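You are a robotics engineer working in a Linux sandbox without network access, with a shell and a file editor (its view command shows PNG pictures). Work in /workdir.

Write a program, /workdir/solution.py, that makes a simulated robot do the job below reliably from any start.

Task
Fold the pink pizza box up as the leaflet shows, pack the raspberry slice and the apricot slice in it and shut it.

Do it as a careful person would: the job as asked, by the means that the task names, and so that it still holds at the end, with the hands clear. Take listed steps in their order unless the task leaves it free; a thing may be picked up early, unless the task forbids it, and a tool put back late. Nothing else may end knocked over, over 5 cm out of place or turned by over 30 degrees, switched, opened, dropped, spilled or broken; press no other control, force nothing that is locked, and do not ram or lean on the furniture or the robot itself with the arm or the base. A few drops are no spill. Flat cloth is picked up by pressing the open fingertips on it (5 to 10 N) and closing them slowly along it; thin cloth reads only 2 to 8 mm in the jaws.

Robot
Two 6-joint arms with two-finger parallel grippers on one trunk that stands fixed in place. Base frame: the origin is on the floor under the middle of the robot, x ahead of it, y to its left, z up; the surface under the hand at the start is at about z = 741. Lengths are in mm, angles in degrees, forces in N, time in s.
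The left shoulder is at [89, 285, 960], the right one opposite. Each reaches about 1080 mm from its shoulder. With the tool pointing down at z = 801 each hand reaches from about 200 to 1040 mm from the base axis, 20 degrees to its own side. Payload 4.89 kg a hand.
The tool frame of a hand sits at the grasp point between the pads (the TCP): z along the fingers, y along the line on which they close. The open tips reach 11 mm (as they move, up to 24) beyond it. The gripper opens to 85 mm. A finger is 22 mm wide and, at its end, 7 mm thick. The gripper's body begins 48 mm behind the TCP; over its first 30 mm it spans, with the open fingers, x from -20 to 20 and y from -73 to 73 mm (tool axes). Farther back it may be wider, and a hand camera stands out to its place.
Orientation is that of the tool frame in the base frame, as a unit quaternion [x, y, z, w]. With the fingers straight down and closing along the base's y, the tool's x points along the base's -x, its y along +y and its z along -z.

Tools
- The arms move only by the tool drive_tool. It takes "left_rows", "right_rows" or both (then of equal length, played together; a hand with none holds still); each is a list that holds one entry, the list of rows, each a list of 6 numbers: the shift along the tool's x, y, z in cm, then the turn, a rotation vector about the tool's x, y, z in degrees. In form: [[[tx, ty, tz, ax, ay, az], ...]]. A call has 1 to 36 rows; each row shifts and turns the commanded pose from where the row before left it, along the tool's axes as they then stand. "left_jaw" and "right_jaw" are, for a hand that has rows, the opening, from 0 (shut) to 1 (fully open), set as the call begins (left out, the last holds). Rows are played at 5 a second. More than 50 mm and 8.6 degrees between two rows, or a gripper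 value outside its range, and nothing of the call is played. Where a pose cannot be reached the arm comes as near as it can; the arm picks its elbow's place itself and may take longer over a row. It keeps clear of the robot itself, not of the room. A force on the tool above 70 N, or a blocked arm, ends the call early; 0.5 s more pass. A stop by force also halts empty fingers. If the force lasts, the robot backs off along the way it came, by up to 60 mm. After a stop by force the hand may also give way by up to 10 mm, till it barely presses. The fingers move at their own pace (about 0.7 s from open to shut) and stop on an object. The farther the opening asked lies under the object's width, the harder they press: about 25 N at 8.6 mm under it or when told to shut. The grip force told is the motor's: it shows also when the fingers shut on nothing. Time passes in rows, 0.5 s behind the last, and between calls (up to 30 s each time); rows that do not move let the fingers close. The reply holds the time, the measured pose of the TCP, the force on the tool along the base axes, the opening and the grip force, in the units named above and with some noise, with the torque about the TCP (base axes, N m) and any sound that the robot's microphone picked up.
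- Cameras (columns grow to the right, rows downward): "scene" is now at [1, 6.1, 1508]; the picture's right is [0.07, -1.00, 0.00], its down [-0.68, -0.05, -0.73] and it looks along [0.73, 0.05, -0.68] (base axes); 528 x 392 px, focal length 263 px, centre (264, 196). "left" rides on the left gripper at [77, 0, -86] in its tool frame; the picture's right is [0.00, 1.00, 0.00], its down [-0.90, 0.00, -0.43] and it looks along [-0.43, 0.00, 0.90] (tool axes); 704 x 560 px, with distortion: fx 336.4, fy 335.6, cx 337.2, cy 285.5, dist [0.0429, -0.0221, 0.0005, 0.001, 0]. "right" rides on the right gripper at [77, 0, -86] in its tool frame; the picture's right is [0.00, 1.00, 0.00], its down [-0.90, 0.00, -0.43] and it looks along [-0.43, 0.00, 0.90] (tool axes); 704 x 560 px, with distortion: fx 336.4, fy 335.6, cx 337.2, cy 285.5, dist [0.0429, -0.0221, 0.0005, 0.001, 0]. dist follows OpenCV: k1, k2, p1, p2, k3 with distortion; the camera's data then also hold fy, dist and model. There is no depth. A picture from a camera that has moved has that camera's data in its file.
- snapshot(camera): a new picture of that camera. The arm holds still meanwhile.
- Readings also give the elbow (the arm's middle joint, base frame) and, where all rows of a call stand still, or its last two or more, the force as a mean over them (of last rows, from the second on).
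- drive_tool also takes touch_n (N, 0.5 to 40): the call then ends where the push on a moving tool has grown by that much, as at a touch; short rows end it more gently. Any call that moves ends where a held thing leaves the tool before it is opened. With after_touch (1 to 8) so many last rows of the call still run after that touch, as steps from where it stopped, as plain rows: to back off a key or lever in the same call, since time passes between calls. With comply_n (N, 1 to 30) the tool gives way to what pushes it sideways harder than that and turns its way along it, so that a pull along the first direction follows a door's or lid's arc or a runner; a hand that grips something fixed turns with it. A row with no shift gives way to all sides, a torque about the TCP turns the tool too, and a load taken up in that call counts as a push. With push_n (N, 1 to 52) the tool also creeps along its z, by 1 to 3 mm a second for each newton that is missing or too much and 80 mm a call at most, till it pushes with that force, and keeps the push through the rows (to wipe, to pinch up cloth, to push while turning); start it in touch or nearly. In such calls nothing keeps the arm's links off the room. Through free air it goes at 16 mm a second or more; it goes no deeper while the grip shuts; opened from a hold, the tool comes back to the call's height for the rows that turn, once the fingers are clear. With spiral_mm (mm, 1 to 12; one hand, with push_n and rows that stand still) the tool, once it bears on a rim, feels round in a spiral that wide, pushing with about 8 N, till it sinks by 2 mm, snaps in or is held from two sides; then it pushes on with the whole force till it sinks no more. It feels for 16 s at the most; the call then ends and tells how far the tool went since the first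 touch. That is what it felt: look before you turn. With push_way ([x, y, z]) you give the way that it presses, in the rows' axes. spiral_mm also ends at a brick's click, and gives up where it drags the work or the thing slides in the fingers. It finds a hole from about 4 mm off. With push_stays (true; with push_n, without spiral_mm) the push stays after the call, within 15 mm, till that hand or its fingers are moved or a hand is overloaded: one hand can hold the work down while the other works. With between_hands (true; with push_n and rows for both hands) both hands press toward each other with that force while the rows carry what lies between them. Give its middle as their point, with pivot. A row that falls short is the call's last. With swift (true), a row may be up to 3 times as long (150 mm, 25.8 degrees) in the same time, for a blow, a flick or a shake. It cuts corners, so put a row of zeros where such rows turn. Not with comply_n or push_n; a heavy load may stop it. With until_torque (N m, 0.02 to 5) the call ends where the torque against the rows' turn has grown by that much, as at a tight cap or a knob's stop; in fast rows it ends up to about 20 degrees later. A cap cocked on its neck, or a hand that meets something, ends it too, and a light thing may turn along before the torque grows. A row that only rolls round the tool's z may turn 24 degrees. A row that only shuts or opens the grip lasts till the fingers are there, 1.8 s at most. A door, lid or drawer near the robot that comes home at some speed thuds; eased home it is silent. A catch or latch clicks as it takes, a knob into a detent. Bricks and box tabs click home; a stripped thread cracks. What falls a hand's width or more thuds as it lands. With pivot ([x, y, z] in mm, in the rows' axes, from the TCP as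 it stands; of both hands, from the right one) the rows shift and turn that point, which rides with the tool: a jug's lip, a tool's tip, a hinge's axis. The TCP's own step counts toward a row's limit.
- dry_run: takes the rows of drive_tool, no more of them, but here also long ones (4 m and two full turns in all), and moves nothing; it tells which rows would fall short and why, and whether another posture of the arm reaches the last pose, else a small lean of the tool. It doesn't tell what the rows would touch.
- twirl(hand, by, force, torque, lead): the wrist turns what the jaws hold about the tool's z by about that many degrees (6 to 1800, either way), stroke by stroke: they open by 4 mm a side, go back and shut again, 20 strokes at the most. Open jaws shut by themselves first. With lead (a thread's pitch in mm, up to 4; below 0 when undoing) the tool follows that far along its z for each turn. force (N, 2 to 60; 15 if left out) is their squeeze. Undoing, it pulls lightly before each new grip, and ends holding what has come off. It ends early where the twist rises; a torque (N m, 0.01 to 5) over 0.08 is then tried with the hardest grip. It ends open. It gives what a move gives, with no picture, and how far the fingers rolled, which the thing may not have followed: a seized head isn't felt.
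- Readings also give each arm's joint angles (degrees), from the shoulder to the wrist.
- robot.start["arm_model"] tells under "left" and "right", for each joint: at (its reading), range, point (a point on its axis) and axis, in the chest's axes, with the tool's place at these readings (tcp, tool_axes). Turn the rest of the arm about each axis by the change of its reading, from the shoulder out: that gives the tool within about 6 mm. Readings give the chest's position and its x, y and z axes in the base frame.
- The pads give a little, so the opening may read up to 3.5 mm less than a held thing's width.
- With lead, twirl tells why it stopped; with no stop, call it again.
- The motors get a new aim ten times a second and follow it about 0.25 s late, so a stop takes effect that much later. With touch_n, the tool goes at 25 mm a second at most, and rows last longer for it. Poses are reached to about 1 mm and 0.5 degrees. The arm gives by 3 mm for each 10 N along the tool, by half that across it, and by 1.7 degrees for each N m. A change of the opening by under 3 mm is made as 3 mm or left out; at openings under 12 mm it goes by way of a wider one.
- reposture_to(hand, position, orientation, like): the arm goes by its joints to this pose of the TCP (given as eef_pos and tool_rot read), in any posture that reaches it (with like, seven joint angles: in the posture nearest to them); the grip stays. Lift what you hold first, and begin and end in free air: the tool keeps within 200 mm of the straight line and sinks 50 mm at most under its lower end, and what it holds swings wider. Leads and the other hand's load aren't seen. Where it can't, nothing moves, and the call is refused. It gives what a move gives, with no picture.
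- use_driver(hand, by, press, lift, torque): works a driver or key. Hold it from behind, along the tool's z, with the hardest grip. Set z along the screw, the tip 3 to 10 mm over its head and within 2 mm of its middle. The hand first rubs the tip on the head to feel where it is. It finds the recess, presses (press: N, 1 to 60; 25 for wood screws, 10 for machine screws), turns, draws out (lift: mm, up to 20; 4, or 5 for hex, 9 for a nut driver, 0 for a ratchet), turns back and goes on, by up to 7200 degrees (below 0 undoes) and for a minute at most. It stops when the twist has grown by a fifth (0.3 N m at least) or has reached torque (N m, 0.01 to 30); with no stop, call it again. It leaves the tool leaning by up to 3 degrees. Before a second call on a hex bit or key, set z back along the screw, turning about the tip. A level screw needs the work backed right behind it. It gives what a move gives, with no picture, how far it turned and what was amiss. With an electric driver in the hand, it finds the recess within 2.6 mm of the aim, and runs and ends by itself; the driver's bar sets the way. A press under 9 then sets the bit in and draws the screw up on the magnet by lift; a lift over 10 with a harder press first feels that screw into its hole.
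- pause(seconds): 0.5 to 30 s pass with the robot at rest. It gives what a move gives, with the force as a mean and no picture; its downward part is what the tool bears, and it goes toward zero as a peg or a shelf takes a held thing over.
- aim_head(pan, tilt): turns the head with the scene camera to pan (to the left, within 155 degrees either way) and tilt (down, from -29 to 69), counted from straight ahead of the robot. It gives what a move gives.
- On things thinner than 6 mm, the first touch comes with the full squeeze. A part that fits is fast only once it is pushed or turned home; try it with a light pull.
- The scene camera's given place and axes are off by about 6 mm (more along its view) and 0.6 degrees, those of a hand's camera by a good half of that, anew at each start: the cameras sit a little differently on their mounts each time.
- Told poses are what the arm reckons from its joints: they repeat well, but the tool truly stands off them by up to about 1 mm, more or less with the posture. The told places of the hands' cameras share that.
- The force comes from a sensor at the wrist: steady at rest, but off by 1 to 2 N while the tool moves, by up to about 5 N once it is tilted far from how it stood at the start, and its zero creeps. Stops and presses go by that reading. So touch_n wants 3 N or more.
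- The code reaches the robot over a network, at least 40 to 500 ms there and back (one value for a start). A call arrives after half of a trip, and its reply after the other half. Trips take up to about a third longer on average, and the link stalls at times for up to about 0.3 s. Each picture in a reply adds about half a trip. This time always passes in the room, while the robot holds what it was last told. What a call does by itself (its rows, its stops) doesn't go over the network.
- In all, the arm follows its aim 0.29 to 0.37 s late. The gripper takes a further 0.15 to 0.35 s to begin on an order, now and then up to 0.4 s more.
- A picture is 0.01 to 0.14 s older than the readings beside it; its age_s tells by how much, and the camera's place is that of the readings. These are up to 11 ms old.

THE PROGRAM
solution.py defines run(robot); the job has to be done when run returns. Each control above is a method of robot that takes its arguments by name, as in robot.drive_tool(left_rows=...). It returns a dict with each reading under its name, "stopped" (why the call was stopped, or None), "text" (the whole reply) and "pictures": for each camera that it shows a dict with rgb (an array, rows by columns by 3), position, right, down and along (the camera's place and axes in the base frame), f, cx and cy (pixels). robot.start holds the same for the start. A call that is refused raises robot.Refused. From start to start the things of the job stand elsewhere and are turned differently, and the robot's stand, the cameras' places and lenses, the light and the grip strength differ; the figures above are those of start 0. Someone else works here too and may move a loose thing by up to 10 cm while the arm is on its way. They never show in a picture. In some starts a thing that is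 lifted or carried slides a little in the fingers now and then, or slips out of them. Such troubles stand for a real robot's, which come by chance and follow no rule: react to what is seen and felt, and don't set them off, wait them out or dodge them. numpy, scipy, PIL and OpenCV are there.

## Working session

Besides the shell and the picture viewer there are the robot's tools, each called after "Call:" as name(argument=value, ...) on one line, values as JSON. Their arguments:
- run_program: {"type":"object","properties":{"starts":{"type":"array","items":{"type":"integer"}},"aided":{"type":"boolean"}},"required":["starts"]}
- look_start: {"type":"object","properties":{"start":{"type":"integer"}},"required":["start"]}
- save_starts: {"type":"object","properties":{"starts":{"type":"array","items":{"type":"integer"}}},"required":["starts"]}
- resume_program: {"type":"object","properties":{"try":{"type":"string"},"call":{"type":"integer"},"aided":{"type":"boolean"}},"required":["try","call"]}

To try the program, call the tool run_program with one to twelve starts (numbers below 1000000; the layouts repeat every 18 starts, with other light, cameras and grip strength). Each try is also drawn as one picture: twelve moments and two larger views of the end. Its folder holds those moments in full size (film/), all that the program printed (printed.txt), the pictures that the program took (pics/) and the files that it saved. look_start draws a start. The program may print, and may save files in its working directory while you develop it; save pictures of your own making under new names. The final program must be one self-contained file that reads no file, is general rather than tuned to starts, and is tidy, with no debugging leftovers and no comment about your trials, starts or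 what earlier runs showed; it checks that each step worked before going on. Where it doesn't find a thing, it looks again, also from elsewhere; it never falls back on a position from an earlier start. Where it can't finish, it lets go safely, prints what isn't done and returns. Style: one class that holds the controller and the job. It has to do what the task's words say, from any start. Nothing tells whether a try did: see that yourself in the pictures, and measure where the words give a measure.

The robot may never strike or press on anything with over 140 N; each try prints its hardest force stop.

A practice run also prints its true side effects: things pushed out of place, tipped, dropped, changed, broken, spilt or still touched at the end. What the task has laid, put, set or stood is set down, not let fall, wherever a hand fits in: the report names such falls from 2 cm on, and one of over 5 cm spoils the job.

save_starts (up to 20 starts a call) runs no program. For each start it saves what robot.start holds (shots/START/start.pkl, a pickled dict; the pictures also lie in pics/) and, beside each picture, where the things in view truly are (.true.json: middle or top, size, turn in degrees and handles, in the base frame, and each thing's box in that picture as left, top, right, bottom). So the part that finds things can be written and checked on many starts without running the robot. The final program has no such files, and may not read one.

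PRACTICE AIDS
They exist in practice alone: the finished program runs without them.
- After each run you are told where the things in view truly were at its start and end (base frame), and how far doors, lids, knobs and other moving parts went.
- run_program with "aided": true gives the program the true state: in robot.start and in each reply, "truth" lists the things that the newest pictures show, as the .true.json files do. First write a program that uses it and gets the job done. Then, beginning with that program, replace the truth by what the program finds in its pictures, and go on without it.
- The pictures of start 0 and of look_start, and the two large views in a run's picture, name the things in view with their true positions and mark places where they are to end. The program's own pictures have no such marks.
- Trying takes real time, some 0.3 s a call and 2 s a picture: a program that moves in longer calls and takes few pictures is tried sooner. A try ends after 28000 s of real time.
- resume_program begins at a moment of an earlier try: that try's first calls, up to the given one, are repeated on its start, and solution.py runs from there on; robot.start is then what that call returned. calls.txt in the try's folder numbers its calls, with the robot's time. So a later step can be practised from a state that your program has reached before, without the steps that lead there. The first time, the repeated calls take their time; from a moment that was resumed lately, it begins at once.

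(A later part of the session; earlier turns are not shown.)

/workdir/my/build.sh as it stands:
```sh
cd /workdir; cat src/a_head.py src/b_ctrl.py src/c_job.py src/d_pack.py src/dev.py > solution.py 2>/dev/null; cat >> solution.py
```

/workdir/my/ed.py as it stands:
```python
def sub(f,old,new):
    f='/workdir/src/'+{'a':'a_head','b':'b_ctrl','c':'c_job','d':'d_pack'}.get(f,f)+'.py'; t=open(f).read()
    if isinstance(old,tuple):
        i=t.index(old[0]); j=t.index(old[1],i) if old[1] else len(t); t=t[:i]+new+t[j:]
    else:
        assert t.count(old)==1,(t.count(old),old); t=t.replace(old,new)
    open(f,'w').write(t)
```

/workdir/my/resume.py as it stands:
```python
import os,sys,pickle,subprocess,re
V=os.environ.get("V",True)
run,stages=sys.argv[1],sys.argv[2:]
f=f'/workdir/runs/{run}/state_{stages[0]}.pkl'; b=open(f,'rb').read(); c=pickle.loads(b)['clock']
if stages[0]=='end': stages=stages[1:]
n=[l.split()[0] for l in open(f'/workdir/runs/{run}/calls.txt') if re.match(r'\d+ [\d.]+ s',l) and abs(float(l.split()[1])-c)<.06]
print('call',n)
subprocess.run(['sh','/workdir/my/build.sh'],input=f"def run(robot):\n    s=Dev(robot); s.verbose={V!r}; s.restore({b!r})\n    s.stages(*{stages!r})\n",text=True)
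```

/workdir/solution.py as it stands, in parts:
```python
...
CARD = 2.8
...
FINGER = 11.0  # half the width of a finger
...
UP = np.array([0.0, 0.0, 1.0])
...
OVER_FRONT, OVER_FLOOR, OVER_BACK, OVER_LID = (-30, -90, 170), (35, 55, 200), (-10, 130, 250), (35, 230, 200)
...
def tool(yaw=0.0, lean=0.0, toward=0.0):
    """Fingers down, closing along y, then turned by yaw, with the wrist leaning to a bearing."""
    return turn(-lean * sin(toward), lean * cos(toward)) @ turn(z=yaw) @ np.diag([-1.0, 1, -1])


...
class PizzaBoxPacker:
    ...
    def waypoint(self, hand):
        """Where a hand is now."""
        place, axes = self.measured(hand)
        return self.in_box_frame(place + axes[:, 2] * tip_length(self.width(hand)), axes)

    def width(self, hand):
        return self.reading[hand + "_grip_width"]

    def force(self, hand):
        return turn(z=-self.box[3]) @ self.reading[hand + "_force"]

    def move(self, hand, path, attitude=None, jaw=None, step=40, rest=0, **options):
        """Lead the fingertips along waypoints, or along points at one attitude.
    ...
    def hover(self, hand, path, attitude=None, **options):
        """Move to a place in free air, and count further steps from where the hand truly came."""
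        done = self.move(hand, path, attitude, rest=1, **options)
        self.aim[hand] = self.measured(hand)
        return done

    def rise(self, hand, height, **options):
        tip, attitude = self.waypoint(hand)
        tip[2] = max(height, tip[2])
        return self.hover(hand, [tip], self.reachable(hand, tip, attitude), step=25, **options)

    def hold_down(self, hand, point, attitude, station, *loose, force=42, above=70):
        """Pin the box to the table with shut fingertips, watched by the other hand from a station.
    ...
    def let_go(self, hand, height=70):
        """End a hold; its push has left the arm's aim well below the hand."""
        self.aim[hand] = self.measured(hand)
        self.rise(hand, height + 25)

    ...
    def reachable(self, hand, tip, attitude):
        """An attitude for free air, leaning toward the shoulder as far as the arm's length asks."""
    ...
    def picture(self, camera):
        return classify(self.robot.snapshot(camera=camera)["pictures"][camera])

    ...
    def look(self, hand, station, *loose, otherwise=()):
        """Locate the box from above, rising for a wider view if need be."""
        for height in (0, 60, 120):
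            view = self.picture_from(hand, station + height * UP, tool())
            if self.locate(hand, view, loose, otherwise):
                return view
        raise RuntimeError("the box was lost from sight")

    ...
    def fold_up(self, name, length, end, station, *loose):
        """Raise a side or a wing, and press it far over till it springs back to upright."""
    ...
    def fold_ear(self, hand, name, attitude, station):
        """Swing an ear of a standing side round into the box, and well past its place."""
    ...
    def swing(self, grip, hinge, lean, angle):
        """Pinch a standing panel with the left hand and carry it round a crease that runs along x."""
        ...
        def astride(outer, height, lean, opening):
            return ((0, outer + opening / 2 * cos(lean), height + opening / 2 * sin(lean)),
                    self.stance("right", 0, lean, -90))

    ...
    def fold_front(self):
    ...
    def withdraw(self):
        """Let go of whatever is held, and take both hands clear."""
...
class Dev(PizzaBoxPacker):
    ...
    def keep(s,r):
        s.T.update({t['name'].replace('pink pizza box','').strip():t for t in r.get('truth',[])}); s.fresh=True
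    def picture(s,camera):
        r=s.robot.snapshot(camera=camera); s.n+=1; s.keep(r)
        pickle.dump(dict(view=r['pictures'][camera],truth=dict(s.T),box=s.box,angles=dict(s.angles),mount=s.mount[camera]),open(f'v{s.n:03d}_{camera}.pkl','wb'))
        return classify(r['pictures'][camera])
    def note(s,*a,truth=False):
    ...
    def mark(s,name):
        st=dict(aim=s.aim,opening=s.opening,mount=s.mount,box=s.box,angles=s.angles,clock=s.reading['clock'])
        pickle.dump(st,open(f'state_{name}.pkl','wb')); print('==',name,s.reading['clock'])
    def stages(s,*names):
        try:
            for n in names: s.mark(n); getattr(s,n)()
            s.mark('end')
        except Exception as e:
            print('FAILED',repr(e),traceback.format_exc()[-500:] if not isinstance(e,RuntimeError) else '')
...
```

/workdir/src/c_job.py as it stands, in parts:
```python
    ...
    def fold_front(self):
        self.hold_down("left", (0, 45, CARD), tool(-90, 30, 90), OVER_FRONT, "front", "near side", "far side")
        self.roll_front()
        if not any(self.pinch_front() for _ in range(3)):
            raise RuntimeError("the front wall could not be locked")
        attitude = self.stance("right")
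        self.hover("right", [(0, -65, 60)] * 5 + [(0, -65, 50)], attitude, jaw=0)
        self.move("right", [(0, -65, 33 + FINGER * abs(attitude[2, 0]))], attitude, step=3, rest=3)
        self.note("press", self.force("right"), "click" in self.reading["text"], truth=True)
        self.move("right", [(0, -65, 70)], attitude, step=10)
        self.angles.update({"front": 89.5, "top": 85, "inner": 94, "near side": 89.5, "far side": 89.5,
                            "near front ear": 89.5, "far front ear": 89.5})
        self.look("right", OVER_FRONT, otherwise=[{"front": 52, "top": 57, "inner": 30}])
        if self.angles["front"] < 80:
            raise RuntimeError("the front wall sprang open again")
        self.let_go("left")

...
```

View /tmp/s038.png

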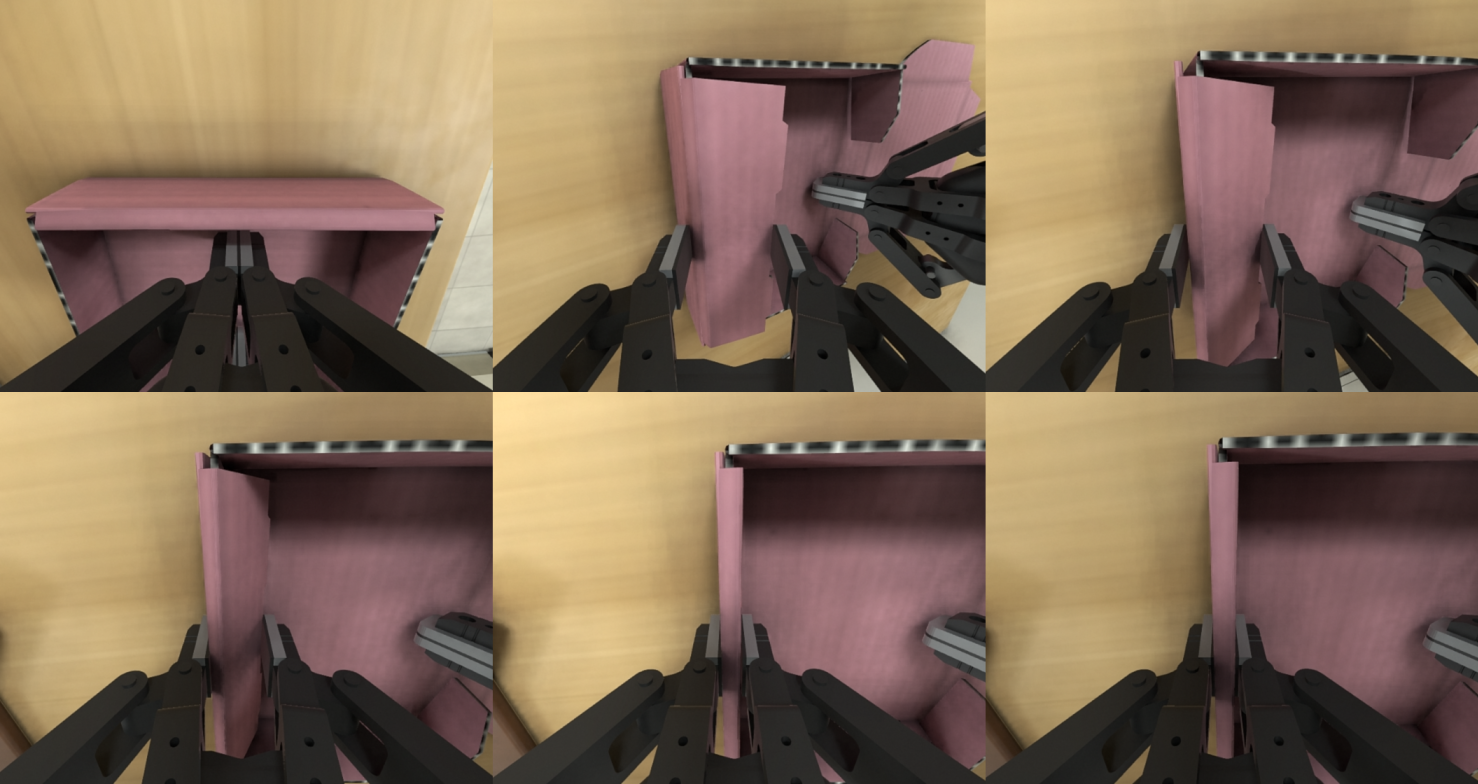

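```bash
cd /workdir
cd my; python3 - <<'E'
from ed import sub
sub('a',"(-30, -90, 170)","(20, -90, 170)")
sub('c',"for least in (88, 88, 87, 85, 83):","for least in (upright, upright, upright - 1, upright - 2, upright - 4):")
sub('c',"def fold_up(self, name, length, end, station, *loose):","def fold_up(self, name, length, end, upright, station, *loose):")
sub('c','39.5, 172, OVER_FLOOR','39.5, 172, 90.5, OVER_FLOOR')
sub('c','31.5, 165, OVER_LID','31.5, 165, 88, OVER_LID')
sub('c',"def fold_ear(self, hand, name, attitude, station):","def fold_ear(self, hand, name, attitude, station, far, least):")
sub('c',"for last in (153, 158, 163):","for last in (far, far, far + 5):")
sub('c',"if self.angles[name] > 68:","if self.angles[name] > least:")
sub('c',"self.angles[name] = 78","self.angles[name] = 82")
sub('c',("    def fold_ears(","    def swing("),'''    def straighten_sides(self):
        """Nudge the sides in till their ears lie low enough for the front wall to close over them."""
        for name, sign in (("far side", 1), ("near side", -1)):
            rim = np.array([sign * (79 + FINGER), -45, 40])
            attitude = self.reachable("right", rim + (25, 0, 40), tool(0, 28, -90))
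            out = np.array([sign * 22, 0, 0])
            beside = rim + 14 * attitude[:, 2] + out
            self.hover("right", [beside + 40 * UP, beside], attitude)
            self.move("right", [beside - out], attitude, step=6, rest=2)
            self.note("nudge", self.force("right"), truth=True)
            self.move("right", [beside, beside + 40 * UP], attitude, step=15)
            self.angles[name] = 88
        self.look("right", OVER_FRONT, "near side", "far side")

    def fold_ears(self):
        for side in ("far", "near"):
            self.fold_ear("left", side + " back ear", tool(0, 15, 90), OVER_FLOOR, 153, 68)
        self.let_go("right")
        self.hold_down("left", (0, 45, CARD), tool(-90, 30, 90), OVER_FRONT, "near side", "far side")
        for side in ("far", "near"):
            self.fold_ear("right", side + " front ear", tool(0, 28, -90), OVER_FRONT, 170, 83)
        self.straighten_sides()
        self.let_go("left")

''')
sub('c',('        height = self.waypoint("right")[0][2]\n',"    def fold_front("),'''        for rise in range(0, 11, 2):
            self.move("right", [astride(-69.4, 13 + rise, 0, max(self.width("right") - 8, 9))], jaw=0, rest=5)
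            self.note("pinch", rise, self.waypoint("right")[0], self.force("right"), self.width("right"), truth=True)
            if self.width("right") < 10.5:
                break
        home = self.width("right") < 10.5
        if home:
            # Pushed down, the pads slip and drag the inner wall's tabs into their slots.
            self.move("right", [astride(-71, 13 + rise, 0, 9)], rest=2)
            self.note("centred", self.waypoint("right")[0], self.force("right"), self.width("right"), truth=True)
            self.move("right", [astride(-71, self.waypoint("right")[0][2] - 18, 0, 9)], step=3, rest=3)
            self.note("seat", self.waypoint("right")[0], self.force("right"), self.width("right"), self.reading["text"].count("click"), truth=True)
            self.move("right", [self.waypoint("right")], step=5)
        self.move("right", [], jaw=40, rest=6)
        self.note("opened", truth=True)
        self.rise("right", 85)
        return home

''')
sub('c','''            if (free - self.force(hand)) @ way > 2.5:
                self.note("feel", depth, self.waypoint(hand)[0] - start, self.force(hand) - free)
''','''            self.note("feel", depth, self.waypoint(hand)[0] - start, self.force(hand) - free)
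            if (free - self.force(hand)) @ way > 2.5:
''')
E
cd ..; python3 my/resume.py 037_start0 fold_sides fold_ears crease_front fold_front; sed -i 's/for _ in range(3)):$/for _ in range(1)):/' solution.py
```

```text
call ['41', '42']
```

```bash
cd /workdir/my && python3 - <<'E'
from ed import sub
sub('dev',"for n in names: s.mark(n); getattr(s,n)()","for n in names:\n                if s.loud is not None: s.verbose=s.loud.get(n,False)\n                s.mark(n); getattr(s,n)()")
sub('dev',"    verbose=True\n","    verbose=True; loud=None\n")
sub('dev',"s.keep(s.robot.snapshot(camera='scene'))\n            if s.verbose is not True: s.picture(s.verbose)","s.keep(s.robot.snapshot(camera='scene')) if s.verbose is True else s.picture(s.verbose)")
E
cd ..; cat > my/full.sh <<'E'
sh /workdir/my/build.sh <<F
def run(robot):
    s=Dev(robot); s.loud=dict($1)
    s.stages('make_room','fold_sides','fold_ears','crease_front','fold_front','crease_lid','raise_lid','pack','shut'); s.picture('left'); s.picture('right'); s.note('last'); s.withdraw(); s.picture('scene'); s.shown={}; s.note('END')
F
cd /workdir; python3 -c "import solution"
E
sh my/full.sh "fold_front='right'";  sed -i 's/for _ in range(3)):$/for _ in range(2)):/' solution.py
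```

```text
(no output)
```

Call:
run_program(starts=[0,4,7,13], aided=true)

```text
start 0: the program ran to its end; ended at 723 s after 381 calls; force stops 0; side effects: none; picture: runs/039_start0/film.png
truly, at the start (base frame, mm): pink pizza box middle [827.0, 199.0, 742.0], turned 23.0 degrees; raspberry slice middle [767.0, -8.0, 761.0], turned -32.0 degrees; pink pizza box inside top [826.0, 200.0, 744.0], turned 23.0 degrees; apricot slice middle [845.0, -131.0, 761.0], turned 10.0 degrees; pink pizza box left lid wing middle [674.0, 324.0, 742.0], turned to 0.0 degrees (shut 90.0, open 0.0); pink pizza box lid flap middle [728.0, 430.0, 742.0], turned to 0.0 degrees (shut 90.0, open 0.0); pink pizza box lid middle [759.0, 357.0, 742.0], turned to 0.0 degrees (shut 90.0, open 0.0); pink pizza box left back ear middle [700.0, 240.0, 742.0], turned to 0.0 degrees (shut 90.0, open 0.0); pink pizza box back wall middle [792.0, 280.0, 742.0], turned to -0.0 degrees (shut 90.0, open 0.0); pink pizza box right lid wing middle [843.0, 395.0, 742.0], turned to 0.0 degrees (shut 90.0, open 0.0); pink pizza box left side middle [734.0, 159.0, 742.0], turned to 0.0 degrees (shut 90.0, open 0.0); pink pizza box right back ear middle [885.0, 319.0, 742.0], turned to 0.0 degrees (shut 90.0, open 0.0); pastry board middle [840.0, -87.0, 747.0], turned -83.0 degrees; pink pizza box right side middle [920.0, 238.0, 742.0], turned to 0.0 degrees (shut 90.0, open 0.0); pink pizza box left front ear middle [769.0, 76.0, 742.0], turned to -0.0 degrees (shut 90.0, open 0.0)
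truly, at the end (base frame, mm): pink pizza box inside top [725.0, 225.0, 744.0], turned 1.0 degrees; pink pizza box left back ear middle [665.0, 289.0, 762.0], turned to 89.2 degrees (shut 90.0, open 0.0)
truly, parts that move: pink pizza box left lid wing turns from 90 (shut) to 0 (open) degrees: 0 at the start, 0 to 160.4 on the way, 88.4 at the end; pink pizza box lid flap turns from 90 (shut) to 0 (open) degrees: 0 at the start, 0 to 104.1 on the way, 87.7 at the end; pink pizza box lid turns from 90 (shut) to 0 (open) degrees: 0 at the start, -1.5 to 90.7 on the way, 90.7 at the end; pink pizza box left back ear turns from 90 (shut) to 0 (open) degrees: 0 at the start, -77.8 to 150.8 on the way, 89.2 at the end; pink pizza box back wall turns from 90 (shut) to 0 (open) degrees: -0 at the start, -0.4 to 90.7 on the way, 86.5 at the end; pink pizza box right lid wing turns from 90 (shut) to 0 (open) degrees: 0 at the start, 0 to 161.8 on the way, 88.6 at the end; pink pizza box left side turns from 90 (shut) to 0 (open) degrees: 0 at the start, 0 to 160.4 on the way, 88.5 at the end; pink pizza box right back ear turns from 90 (shut) to 0 (open) degrees: 0 at the start, -75.6 to 152 on the way, 89.2 at the end

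start 4: the program ran to its end; ended at 918 s after 406 calls; force stops 0; side effects: none; picture: runs/039_start4/film.png
truly, at the start (base frame, mm): pink pizza box middle [806.0, 16.0, 748.0], turned -1.0 degrees; raspberry slice middle [703.0, -180.0, 765.0], turned -18.0 degrees; pink pizza box inside top [806.0, 17.0, 749.0], turned -1.0 degrees; apricot slice middle [757.0, -311.0, 767.0], turned -17.0 degrees; pink pizza box left back ear middle [708.0, 106.0, 748.0], turned to 0.0 degrees (shut 90.0, open 0.0); pink pizza box left lid wing middle [719.0, 193.0, 748.0], turned to 0.0 degrees (shut 90.0, open 0.0); pink pizza box left side middle [705.0, 18.0, 748.0], turned to 0.0 degrees (shut 90.0, open 0.0); pastry board middle [773.0, -269.0, 752.0], turned -110.0 degrees; pink pizza box lid middle [811.0, 188.0, 748.0], turned to 0.0 degrees (shut 90.0, open 0.0); pink pizza box back wall middle [809.0, 104.0, 748.0], turned to -0.0 degrees (shut 90.0, open 0.0); pink pizza box left front ear middle [703.0, -72.0, 748.0], turned to -0.0 degrees (shut 90.0, open 0.0); pink pizza box lid flap middle [813.0, 267.0, 748.0], turned to 0.0 degrees (shut 90.0, open 0.0); pink pizza box inner wall middle [803.0, -118.0, 748.0], turned to 0.0 degrees (shut 90.0, open 0.0); pink pizza box wall top middle [804.0, -96.0, 748.0], turned to 0.0 degrees (shut 90.0, open 0.0)
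truly, at the end (base frame, mm): pink pizza box inside top [769.0, 161.0, 749.0], turned -7.0 degrees
truly, parts that move: pink pizza box left back ear turns from 90 (shut) to 0 (open) degrees: 0 at the start, -78.6 to 149.3 on the way, 89.3 at the end; pink pizza box left lid wing turns from 90 (shut) to 0 (open) degrees: 0 at the start, 0 to 159.2 on the way, 89.1 at the end; pink pizza box left side turns from 90 (shut) to 0 (open) degrees: 0 at the start, 0 to 160.6 on the way, 90.4 at the end; pink pizza box lid turns from 90 (shut) to 0 (open) degrees: 0 at the start, -1.6 to 90.9 on the way, 90.9 at the end; pink pizza box back wall turns from 90 (shut) to 0 (open) degrees: -0 at the start, -0.4 to 90.7 on the way, 86.5 at the end; pink pizza box left front ear turns from 90 (shut) to 0 (open) degrees: -0 at the start, -78.6 to 169.4 on the way, 89.5 at the end; pink pizza box lid flap turns from 90 (shut) to 0 (open) degrees: 0 at the start, 0 to 105.7 on the way, 87.6 at the end; pink pizza box inner wall turns from 90 (shut) to 0 (open) degrees: 0 at the start, 0 to 109.1 on the way, 95.6 at the end

start 7: the program ran to its end; ended at 712 s after 376 calls; force stops 0; side effects: none; picture: runs/039_start7/film.png
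truly, at the start (base frame, mm): pink pizza box middle [823.0, 117.0, 742.0], turned -6.0 degrees; raspberry slice middle [828.0, -67.0, 760.0], turned 61.0 degrees; pink pizza box inside top [823.0, 119.0, 743.0], turned -6.0 degrees; apricot slice middle [786.0, -211.0, 761.0], turned -3.0 degrees; pink pizza box left back ear middle [732.0, 216.0, 742.0], turned to 0.0 degrees (shut 90.0, open 0.0); pink pizza box left lid wing middle [751.0, 301.0, 742.0], turned to 0.0 degrees (shut 90.0, open 0.0); pink pizza box left side middle [722.0, 129.0, 742.0], turned to 0.0 degrees (shut 90.0, open 0.0); pink pizza box back wall middle [833.0, 206.0, 742.0], turned to -0.0 degrees (shut 90.0, open 0.0); pink pizza box lid middle [842.0, 289.0, 742.0], turned to -0.0 degrees (shut 90.0, open 0.0); pink pizza box left front ear middle [713.0, 39.0, 742.0], turned to 0.0 degrees (shut 90.0, open 0.0); pink pizza box lid flap middle [851.0, 367.0, 742.0], turned to 0.0 degrees (shut 90.0, open 0.0); pink pizza box front wall middle [813.0, 29.0, 742.0], turned to -0.0 degrees (shut 90.0, open 0.0); pink pizza box wall top middle [810.0, 6.0, 742.0], turned to 0.0 degrees (shut 90.0, open 0.0); pink pizza box right lid wing middle [933.0, 281.0, 742.0], turned to 0.0 degrees (shut 90.0, open 0.0); pink pizza box right back ear middle [933.0, 194.0, 742.0], turned to 0.0 degrees (shut 90.0, open 0.0); pastry board middle [791.0, -166.0, 746.0], turned -96.0 degrees
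truly, at the end (base frame, mm): pink pizza box inside top [771.0, 175.0, 743.0], turned -13.0 degrees
truly, parts that move: pink pizza box left back ear turns from 90 (shut) to 0 (open) degrees: 0 at the start, -77 to 148.4 on the way, 89.2 at the end; pink pizza box left lid wing turns from 90 (shut) to 0 (open) degrees: 0 at the start, 0 to 157 on the way, 86.7 at the end; pink pizza box left side turns from 90 (shut) to 0 (open) degrees: 0 at the start, 0 to 160.1 on the way, 88.5 at the end; pink pizza box back wall turns from 90 (shut) to 0 (open) degrees: -0 at the start, -0.4 to 90.7 on the way, 86.4 at the end; pink pizza box lid turns from 90 (shut) to 0 (open) degrees: -0 at the start, -1.6 to 90.5 on the way, 90.5 at the end; pink pizza box left front ear turns from 90 (shut) to 0 (open) degrees: 0 at the start, -77.1 to 168 on the way, 89.5 at the end; pink pizza box lid flap turns from 90 (shut) to 0 (open) degrees: 0 at the start, 0 to 103.5 on the way, 87.8 at the end; pink pizza box front wall turns from 90 (shut) to 0 (open) degrees: -0 at the start, -0.1 to 90.7 on the way, 89.2 at the end

start 13: the program ran to its end; ended at 335 s after 152 calls; force stops 0; side effects: none; picture: runs/039_start13/film.png
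truly, at the start (base frame, mm): pink pizza box middle [796.0, 208.0, 734.0], turned 8.0 degrees; raspberry slice middle [833.0, 3.0, 753.0], turned -2.0 degrees; pink pizza box inside top [796.0, 210.0, 736.0], turned 8.0 degrees; apricot slice middle [903.0, -135.0, 753.0], turned 0.0 degrees; pink pizza box left back ear middle [684.0, 283.0, 734.0], turned to 0.0 degrees (shut 90.0, open 0.0); pink pizza box left lid wing middle [682.0, 370.0, 734.0], turned to 0.0 degrees (shut 90.0, open 0.0); pink pizza box left side middle [696.0, 195.0, 734.0], turned to 0.0 degrees (shut 90.0, open 0.0); pink pizza box back wall middle [784.0, 296.0, 734.0], turned to -0.0 degrees (shut 90.0, open 0.0); pink pizza box lid middle [773.0, 379.0, 734.0], turned to 0.0 degrees (shut 90.0, open 0.0); pink pizza box lid flap middle [763.0, 458.0, 734.0], turned to 0.0 degrees (shut 90.0, open 0.0); pink pizza box left front ear middle [708.0, 106.0, 734.0], turned to -0.0 degrees (shut 90.0, open 0.0); pink pizza box front wall middle [807.0, 120.0, 734.0], turned to -0.0 degrees (shut 90.0, open 0.0); pink pizza box right lid wing middle [864.0, 394.0, 734.0], turned to 0.0 degrees (shut 90.0, open 0.0); pink pizza box right back ear middle [884.0, 309.0, 734.0], turned to 0.0 degrees (shut 90.0, open 0.0); pastry board middle [905.0, -90.0, 739.0], turned -93.0 degrees; pink pizza box wall top middle [810.0, 98.0, 734.0], turned to 0.0 degrees (shut 90.0, open 0.0)
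truly, at the end (base frame, mm): pink pizza box middle [741.0, 210.0, 735.0], turned 7.0 degrees; raspberry slice middle [833.0, 3.0, 753.0], turned -2.0 degrees; pink pizza box inside top [741.0, 212.0, 736.0], turned 7.0 degrees; apricot slice middle [903.0, -135.0, 753.0], turned 0.0 degrees; pink pizza box left lid wing middle [630.0, 373.0, 735.0], turned to 0.7 degrees (shut 90.0, open 0.0); pink pizza box lid flap middle [712.0, 460.0, 735.0], turned to 0.1 degrees (shut 90.0, open 0.0); pink pizza box lid middle [721.0, 381.0, 735.0], turned to -0.0 degrees (shut 90.0, open 0.0)
truly, parts that move: pink pizza box left back ear turns from 90 (shut) to 0 (open) degrees: 0 at the start, -78.9 to 148.5 on the way, 78.2 at the end; pink pizza box left lid wing turns from 90 (shut) to 0 (open) degrees: 0 at the start, 0 to 0.7 on the way, 0.7 at the end; pink pizza box left side turns from 90 (shut) to 0 (open) degrees: 0 at the start, 0 to 160.8 on the way, 84.5 at the end; pink pizza box back wall turns from 90 (shut) to 0 (open) degrees: -0 at the start, -0.4 to 0.2 on the way, 0 at the end; pink pizza box lid turns from 90 (shut) to 0 (open) degrees: 0 at the start, 0 to 0.3 on the way, -0 at the end; pink pizza box lid flap turns from 90 (shut) to 0 (open) degrees: 0 at the start, 0 to 0.1 on the way, 0.1 at the end; pink pizza box left front ear turns from 90 (shut) to 0 (open) degrees: -0 at the start, -78.9 to 166.6 on the way, 87.9 at the end; pink pizza box front wall turns from 90 (shut) to 0 (open) degrees: -0 at the start, -0.1 to 6.5 on the way, 6.5 at the end
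```

```bash
cd /workdir; sed -n '/== crease_front/,/FAILED/p' runs/039_start13/log.txt | cut -c1-150; cat > my/sm.py <<'E'
import sys,re
# compact digest of logs: python3 my/sm.py RUNPREFIX [stage...]
import glob
for f in sorted(glob.glob(f'/workdir/runs/{sys.argv[1]}*/log.txt'),key=lambda f:int(re.search(r'start(\d+)',f)[1])):
    T={}; st=None; out={}; cnt={}
    def close():
        keys={'fold_sides':'nS fS','fold_ears':'nS fS nB fB nF fF','crease_front':'nS fS front','fold_front':'nS fS top','crease_lid':'nW fW flap','raise_lid':'back lid nW','pack':'','shut':'back lid flap nW fW','make_room':''}[st].split()
        out[st]=' '.join(f'{k}{v}' for k,v in cnt.items())+' '+'/'.join(f'{T.get(k,0):.0f}' for k in keys)
    extra=''; lo=1
    for l in open(f):
        if l.startswith('=='):
            if st: close()
            st=l.split()[1]; cnt={}
            if st=='end': st=None; extra+=' OK '+l.split()[2]
            continue
        if l.startswith('FAILED'): close(); st=None; extra+=' '+l.strip()[:130]
        T.update({k:float(v) for k,v in re.findall(r'(\w+)=(-?[\d.]+)',l)})
        w=l.split()
        if len(w)>1 and w[1] in('prise','over','ear','swung','pinch','seat','choice','put','rock25'): cnt[w[1][:2]]=cnt.get(w[1][:2],0)+1
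        if len(w)>4 and w[2]=='look': lo=min(lo,float(w[4]))
    print(re.search(r'start(\d+)',f)[1]+':',' |'.join(out.values()),'| share',lo,extra)
E
python3 my/sm.py 039; for s in 0 4 7; do echo "--- $s"; grep -E " (roll|bend 62|pinch|centred|seat|opened|press|nudge)" runs/039_start$s/log.txt | cut -c1-130; done
```

```text
== crease_front 281.6
289.7 v27 look left 0.99 [-1.2 0.59 0.19] [90.7 93.1]  
295.7 v28 look left 0.99 [0.04 0.09 -0] [90.7 93.2]  
295.7  hold right [-0.1 0.68 -0.5] [-1.3 0.26 41.9]  
303.6  grip 3.2 [-0.9 -1.6 2.3]  
306.6  swung [0.66 -0.4 0.1]  
312.6  down [-6.1 -21.5 57.6]  
FAILED RuntimeError('the left arm was held up (a pose is out of reach)') 
0:   |pr2 ov6 92/91 |ea4 92/91/79/80/88/87 |sw1 90/91/22 |pi2 se1 90/90/83 |pr4 ov4 89/89/45 |sw1 42/11/89 |ch3 pu2  |ro1 86/91/88/89/89 | share 0.9  OK 707.5
4:   |pr2 ov6 93/92 |ea4 92/92/79/79/91/89 |sw1 90/92/22 |pi2 se1 92/92/82 |pr3 ov4 89/91/44 |sw1 42/11/89 |ch4 pu2  |ro2 86/91/88/89/91 | share 0.83  OK 897.5
7:   |pr3 ov6 91/90 |ea4 92/91/78/78/89/88 |sw1 90/91/22 |pi3 se1 90/91/82 |pr3 ov4 87/88/44 |sw1 41/11/87 |ch2 pu2  |ro1 86/90/88/87/88 | share 0.88  OK 695.6
13:   |pr3 ov5 90/92 |ea4 91/92/78/79/88/89 |sw1 91/92/0 | share 0.8  FAILED RuntimeError('the left arm was held up (a pose is out of reach)')
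--- 0
258.9  nudge [8.9 -0 -1.4]  
265.1  nudge [-7.8 -2.9 1.1]  
333.1  roll [0.4 5.3 4.4] | nF=92 fF=92 front=90.4 top=98.2 inner=55
335.7  rolled | nF=88 fF=87.3 front=50.6 top=52.2 inner=25.9
354.6  bend 62 [2.5 -0 3.1] 25.2 | top=97.7 inner=53.6
356.6  pinch 0 [0.59 -60.6 12.7] [-1.7 0.33 -2.9] 18 | OFF=[1.9 0.62 -0.1] front=88.1 top=84.4 inner=79
359.2  pinch 2 [0.26 -64.6 13.6] [-0.1 -1.7 -6] 9.3 | front=89.9 top=70.5 inner=109.6
360.6  centred [0.01 -64.8 13.1] [3.8 5.9 -6.7] 9.3  
363.4  seat [1.3 -64.8 7.2] [-4.1 -1.2 17.6] 9.3 2 | top=80.7 inner=99.8
367.4  opened | inner=98.1
373.8  press [-4.1 -2.1 16.2] False | top=82.9 inner=96
--- 4
306.4  nudge [8 0.99 -0.2]  
313.5  nudge [-8.4 -0.8 1.6]  
393.2  roll [-0.2 3.5 5] | nS=91.6 nF=92.5 fF=92.6 front=90.7 top=98.9 inner=52.8
396.7  rolled | nF=89.2 fF=89.4 front=51.4 top=53.3 inner=25.8
421.3  bend 62 [-1.8 -3.3 5] 24.8 | nF=90.2 top=98.3 inner=52.1
424.1  pinch 0 [0.41 -60.3 12.2] [-2 -1.3 -0.8] 19 | front=88.3 top=87.6 inner=73.6
427.5  pinch 2 [0.38 -65.2 12.6] [1.1 -2.1 -4.2] 9.2 | front=89.9 top=71.1 inner=109.1
429.6  centred [0.27 -65.1 12.6] [0.61 3.5 -5.8] 9.2  
433.2  seat [0.51 -65.1 11.2] [-8.8 -3.3 28.7] 9.2 2 | top=80.8 inner=99.8
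438.2  opened | inner=98
445.9  press [-1 -0.1 15.1] False | top=82 inner=96.9
--- 7
281.8  nudge [6.2 0.01 1.1]  
287.8  nudge [-7.5 -2.2 2.9]  
355.6  roll [0.35 3.3 5] | nF=92.4 fF=92.4 front=90.6 top=98.4 inner=54.4
358.2  rolled | nF=88.6 fF=87.7 front=50.7 top=51.9 inner=25.4
376.8  bend 62 [0.5 -0.8 4.8] 25.2 | top=97.7 inner=54.3
378.8  pinch 0 [-0.3 -59.7 12.2] [1.6 3.4 0.6] 20.4 | top=94 inner=64.2
380.7  pinch 2 [-0.2 -61 12.6] [0.67 6.6 -2.9] 18.5 | top=85.3 inner=77.5
383.4  pinch 4 [-0.2 -65 14.6] [-0.6 -0.6 -5.5] 9.1 | front=89.9 top=71.2 inner=108.9
384.8  centred [-0.1 -64.9 14.6] [-0.3 3.1 -6.6] 9.1  
387.6  seat [1.1 -64.9 7.2] [-2.9 -1 16.1] 9.1 2 | top=80.7 inner=99.9
391.4  opened | inner=98.1
397.8  press [-4 -1.8 15.7] False | nF=90.1 top=82.4 inner=96.5
```

```bash
cd /workdir && sed -n '/== pack/,$p' runs/039_start4/log.txt | grep -v " down " | cut -c1-150; for s in 7 13 0; do echo "--- $s"; grep -E " (feel|prise)" runs/039_start$s/log.txt | awk '$1>80' | cut -c1-90 | grep -B4 -E "prise [a-z ]+ \[-?[01]\.?[0-9]* -?[01]\.?[0-9]* "; done; ls runs/039_start13/film
```

```text
== pack 659.8
669.2 v60 look right 0.99 [-0.6 -0.2 0.19] []  
669.2  slices  
672.5  slices [10 -353 30.2 172.2 21 3.2]  
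672.5  choice right 15  
681.2  close 0.63 [-0.6 -1 -4.9] [9.5 -354 25.3] [-11.3 -9.7 -0.9]  
688.9 v64 look right 0.99 [0.07 0.07 0.04] []  
688.9  slices  
692.4  slices [9.6 -353.5 27.9 171.7 19.5 2.5]  
692.4  choice right 15  
701.4  close 0.63 [0.04 -0.9 -3.1] [9.6 -354.4 24.8] [-11.3 -9.9 -1.1]  
709.1 v68 look right 0.99 [-0 0 -0] []  
709.1  slices  
712.5  slices  
719.5  slices [43.6 -470.9 21.2 169.7 -2 0.23] [-25.2 -346.1 16.1 169.1 10.4 -2.3]  
719.5  choice right 15  
727.6  close 0.94 [0.16 -1.4 2.1] [-25 -347.6 18.2] [-11.2 -10 -0.7]  
739.2  grip 32.7 33.3 0.8 [-0.9 -0.4 1]  
744.6 v73 look right 0.98 [0.22 0.07 0.09] []  
744.6  held 0.9 [-3.7 -120.2 59.3] [-0.2 0.14 0.85] 1  
751  put [-0.4 -0 1] 1.2  
757.2 v74 look right 0.99 [-0.4 0.18 -0.1] []  
757.2  slices [-1.3 27.1 10.7 -179.9 -1.8 0.89]  
760.6  slices  
763.8  slices [43.6 -471 21.3 169.7 -2.1 0.43]  
763.8  choice right 0  
771.5  close 0.93 [0.39 -0.1 -0.7] [44 -471.1 20.6] [-10.1 1.7 0.25]  
783.2  grip 32.7 31.6 2.4 [0.45 0.45 0.7]  
790 v79 look right 0.97 [0.2 -0.2 0.1] [] | OFF=[0.41 -0.4 -0.5]
790  held 0.95 [-0.1 -119.8 58.8] [-0.3 -0.9 0.22] 1.7  
796  put [-0.4 -0 0.1] 2.3  
802 v80 look right 0.99 [0.24 -0.1 -0.1] []  
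802  slices [-1.2 27.2 10.2 -179.8 -1.8 0.83] [1.5 -25.9 9 -179.7 -1.1 0.3]  
== shut 802.0
810.3 v81 look left 0.96 [-0.1 -0.3 -0.4] [40.2 12.4]  
816 v82 look left 0.94 [-0 0.3 0.02] [39.9 12.4] | OFF=[0.33 -0.3 0.94]
816  hold right [-0.3 0.59 -2.6] [-1.6 -2.3 22]  
827.2  lid [-0.6 0.32 0.4]  
829.6  left go [-0.9 -0.7 0.3]  
833.1  rock25 [-1.1 -0.6 0.5]  
837.3  flap [0.26 -3.8 -0.3]  
839.2  rock19 [-2.1 2.1 2.9]  
843.2  rock14 [-1.2 3.2 12.3]  
847  rock10 [-1.2 1.1 2.6]  
853.2 v83 look left 1 [0.53 -2.8 -0] [49.4] | nB=85.3 top=83.2 inner=95.6 lid=47.7 flap=56
857.9 v84 look left 0.99 [0.77 0.4 -0.1] [50.4 48.7]  
864 v85 look left 1 [0.22 1.1 0.03] [51.4 47.2] | fB=85.3 fF=91 back=50.9
864  hold right [-0.5 -0 -2.5] [-0.8 -2.6 21.4]  
873.5  lid [-8.6 12.7 46.6]  
875.9  left go [-1.1 -0.4 0]  
879.4  rock25 [-1.1 -0.2 0]  
883.6  flap [-0.5 -3.3 0]  
885.6  rock19 [-0.8 2.6 2.6]  
888.6  rock14 [-0.6 1 1.7]  
892.3  rock10 [-0.4 0.46 0.8]  
897.5 v86 look left 0.97 [-1 -2.5 -0.2] [92] | nS=90.4 fS=90.4 fF=89.5 back=86.5 lid=90.9 flap=87.6
== end 897.5
897.5  last  
916.8  END | nS=90.4 fS=90.4 nB=85.3 fB=85.3 nF=89.5 fF=89.5 front=89.2 top=83.3 inner=95.6 back=86.5 lid=90.9 flap=87.6 nW=89.1 fW=90.1
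--- 7
154.8  feel 10.5 [-9.6 -0.4 2.8] [1.5 0.99 2.6]  
156.2  feel 12 [-10.9 -0.4 2.8] [1.6 -0 2.4]  
157.7  feel 13.5 [-12.9 -0.4 2.8] [2 0.09 2.6]  
159.2  feel 15 [-13.9 -0.3 2.9] [2.7 -0.2 3]  
164.6  prise far side [1.1 -0 -0.5]  
--
181.1  prise far side [9.3 1.2 3.1]  
424.8  feel 6 [-0.3 -0.3 -5.2] [-0.5 0.9 2.2]  
426.3  feel 8 [-0.1 -0.3 -5.4] [-0.6 0.46 6.2]  
429.4  feel 9 [7.6 -0.2 0.22] [-3.6 0.43 -0.4]  
434.4  prise near wing [-13 0.85 5.3]  
--- 13
83  feel 6 [0.69 0.22 -3.7] [0.05 0.4 2.8]  
86.7  feel 9 [8.7 -0.2 1.8] [-2.8 0.34 2.9]  
92.2  prise near side [-0.5 0.06 -0.4]  
--- 0
151.4  feel 9 [-7.6 -0.2 0.12] [6.2 -2.3 -2]  
156.6  prise far side [8.9 -0 3.1]  
401.1  feel 6 [-0.3 0.6 -4.8] [-0.4 1.5 3.3]  
404.5  feel 9 [7.2 0.34 -0.2] [-4.5 0.63 -1.4]  
409.5  prise near wing [-13 1.7 5.8]  
--
491.3  feel 10.5 [0.04 -9 2.2] [0.4 2.5 3.4]  
492.8  feel 12 [-0.2 -10.4 2.4] [0.1 2.3 4]  
494.3  feel 13.5 [0.03 -12.5 2.5] [0.6 2.4 3.4]  
495.8  feel 15 [-0.1 -14.3 2.4] [0.4 2.8 3.3]  
501  prise flap [0.2 0.1 -0.3]  
00_0s.png
01_24s.png
02_39s.png
03_66s.png
04_84s.png
05_107s.png
06_130s.png
07_167s.png
08_197s.png
09_247s.png
10_292s.png
11_335s.png
```

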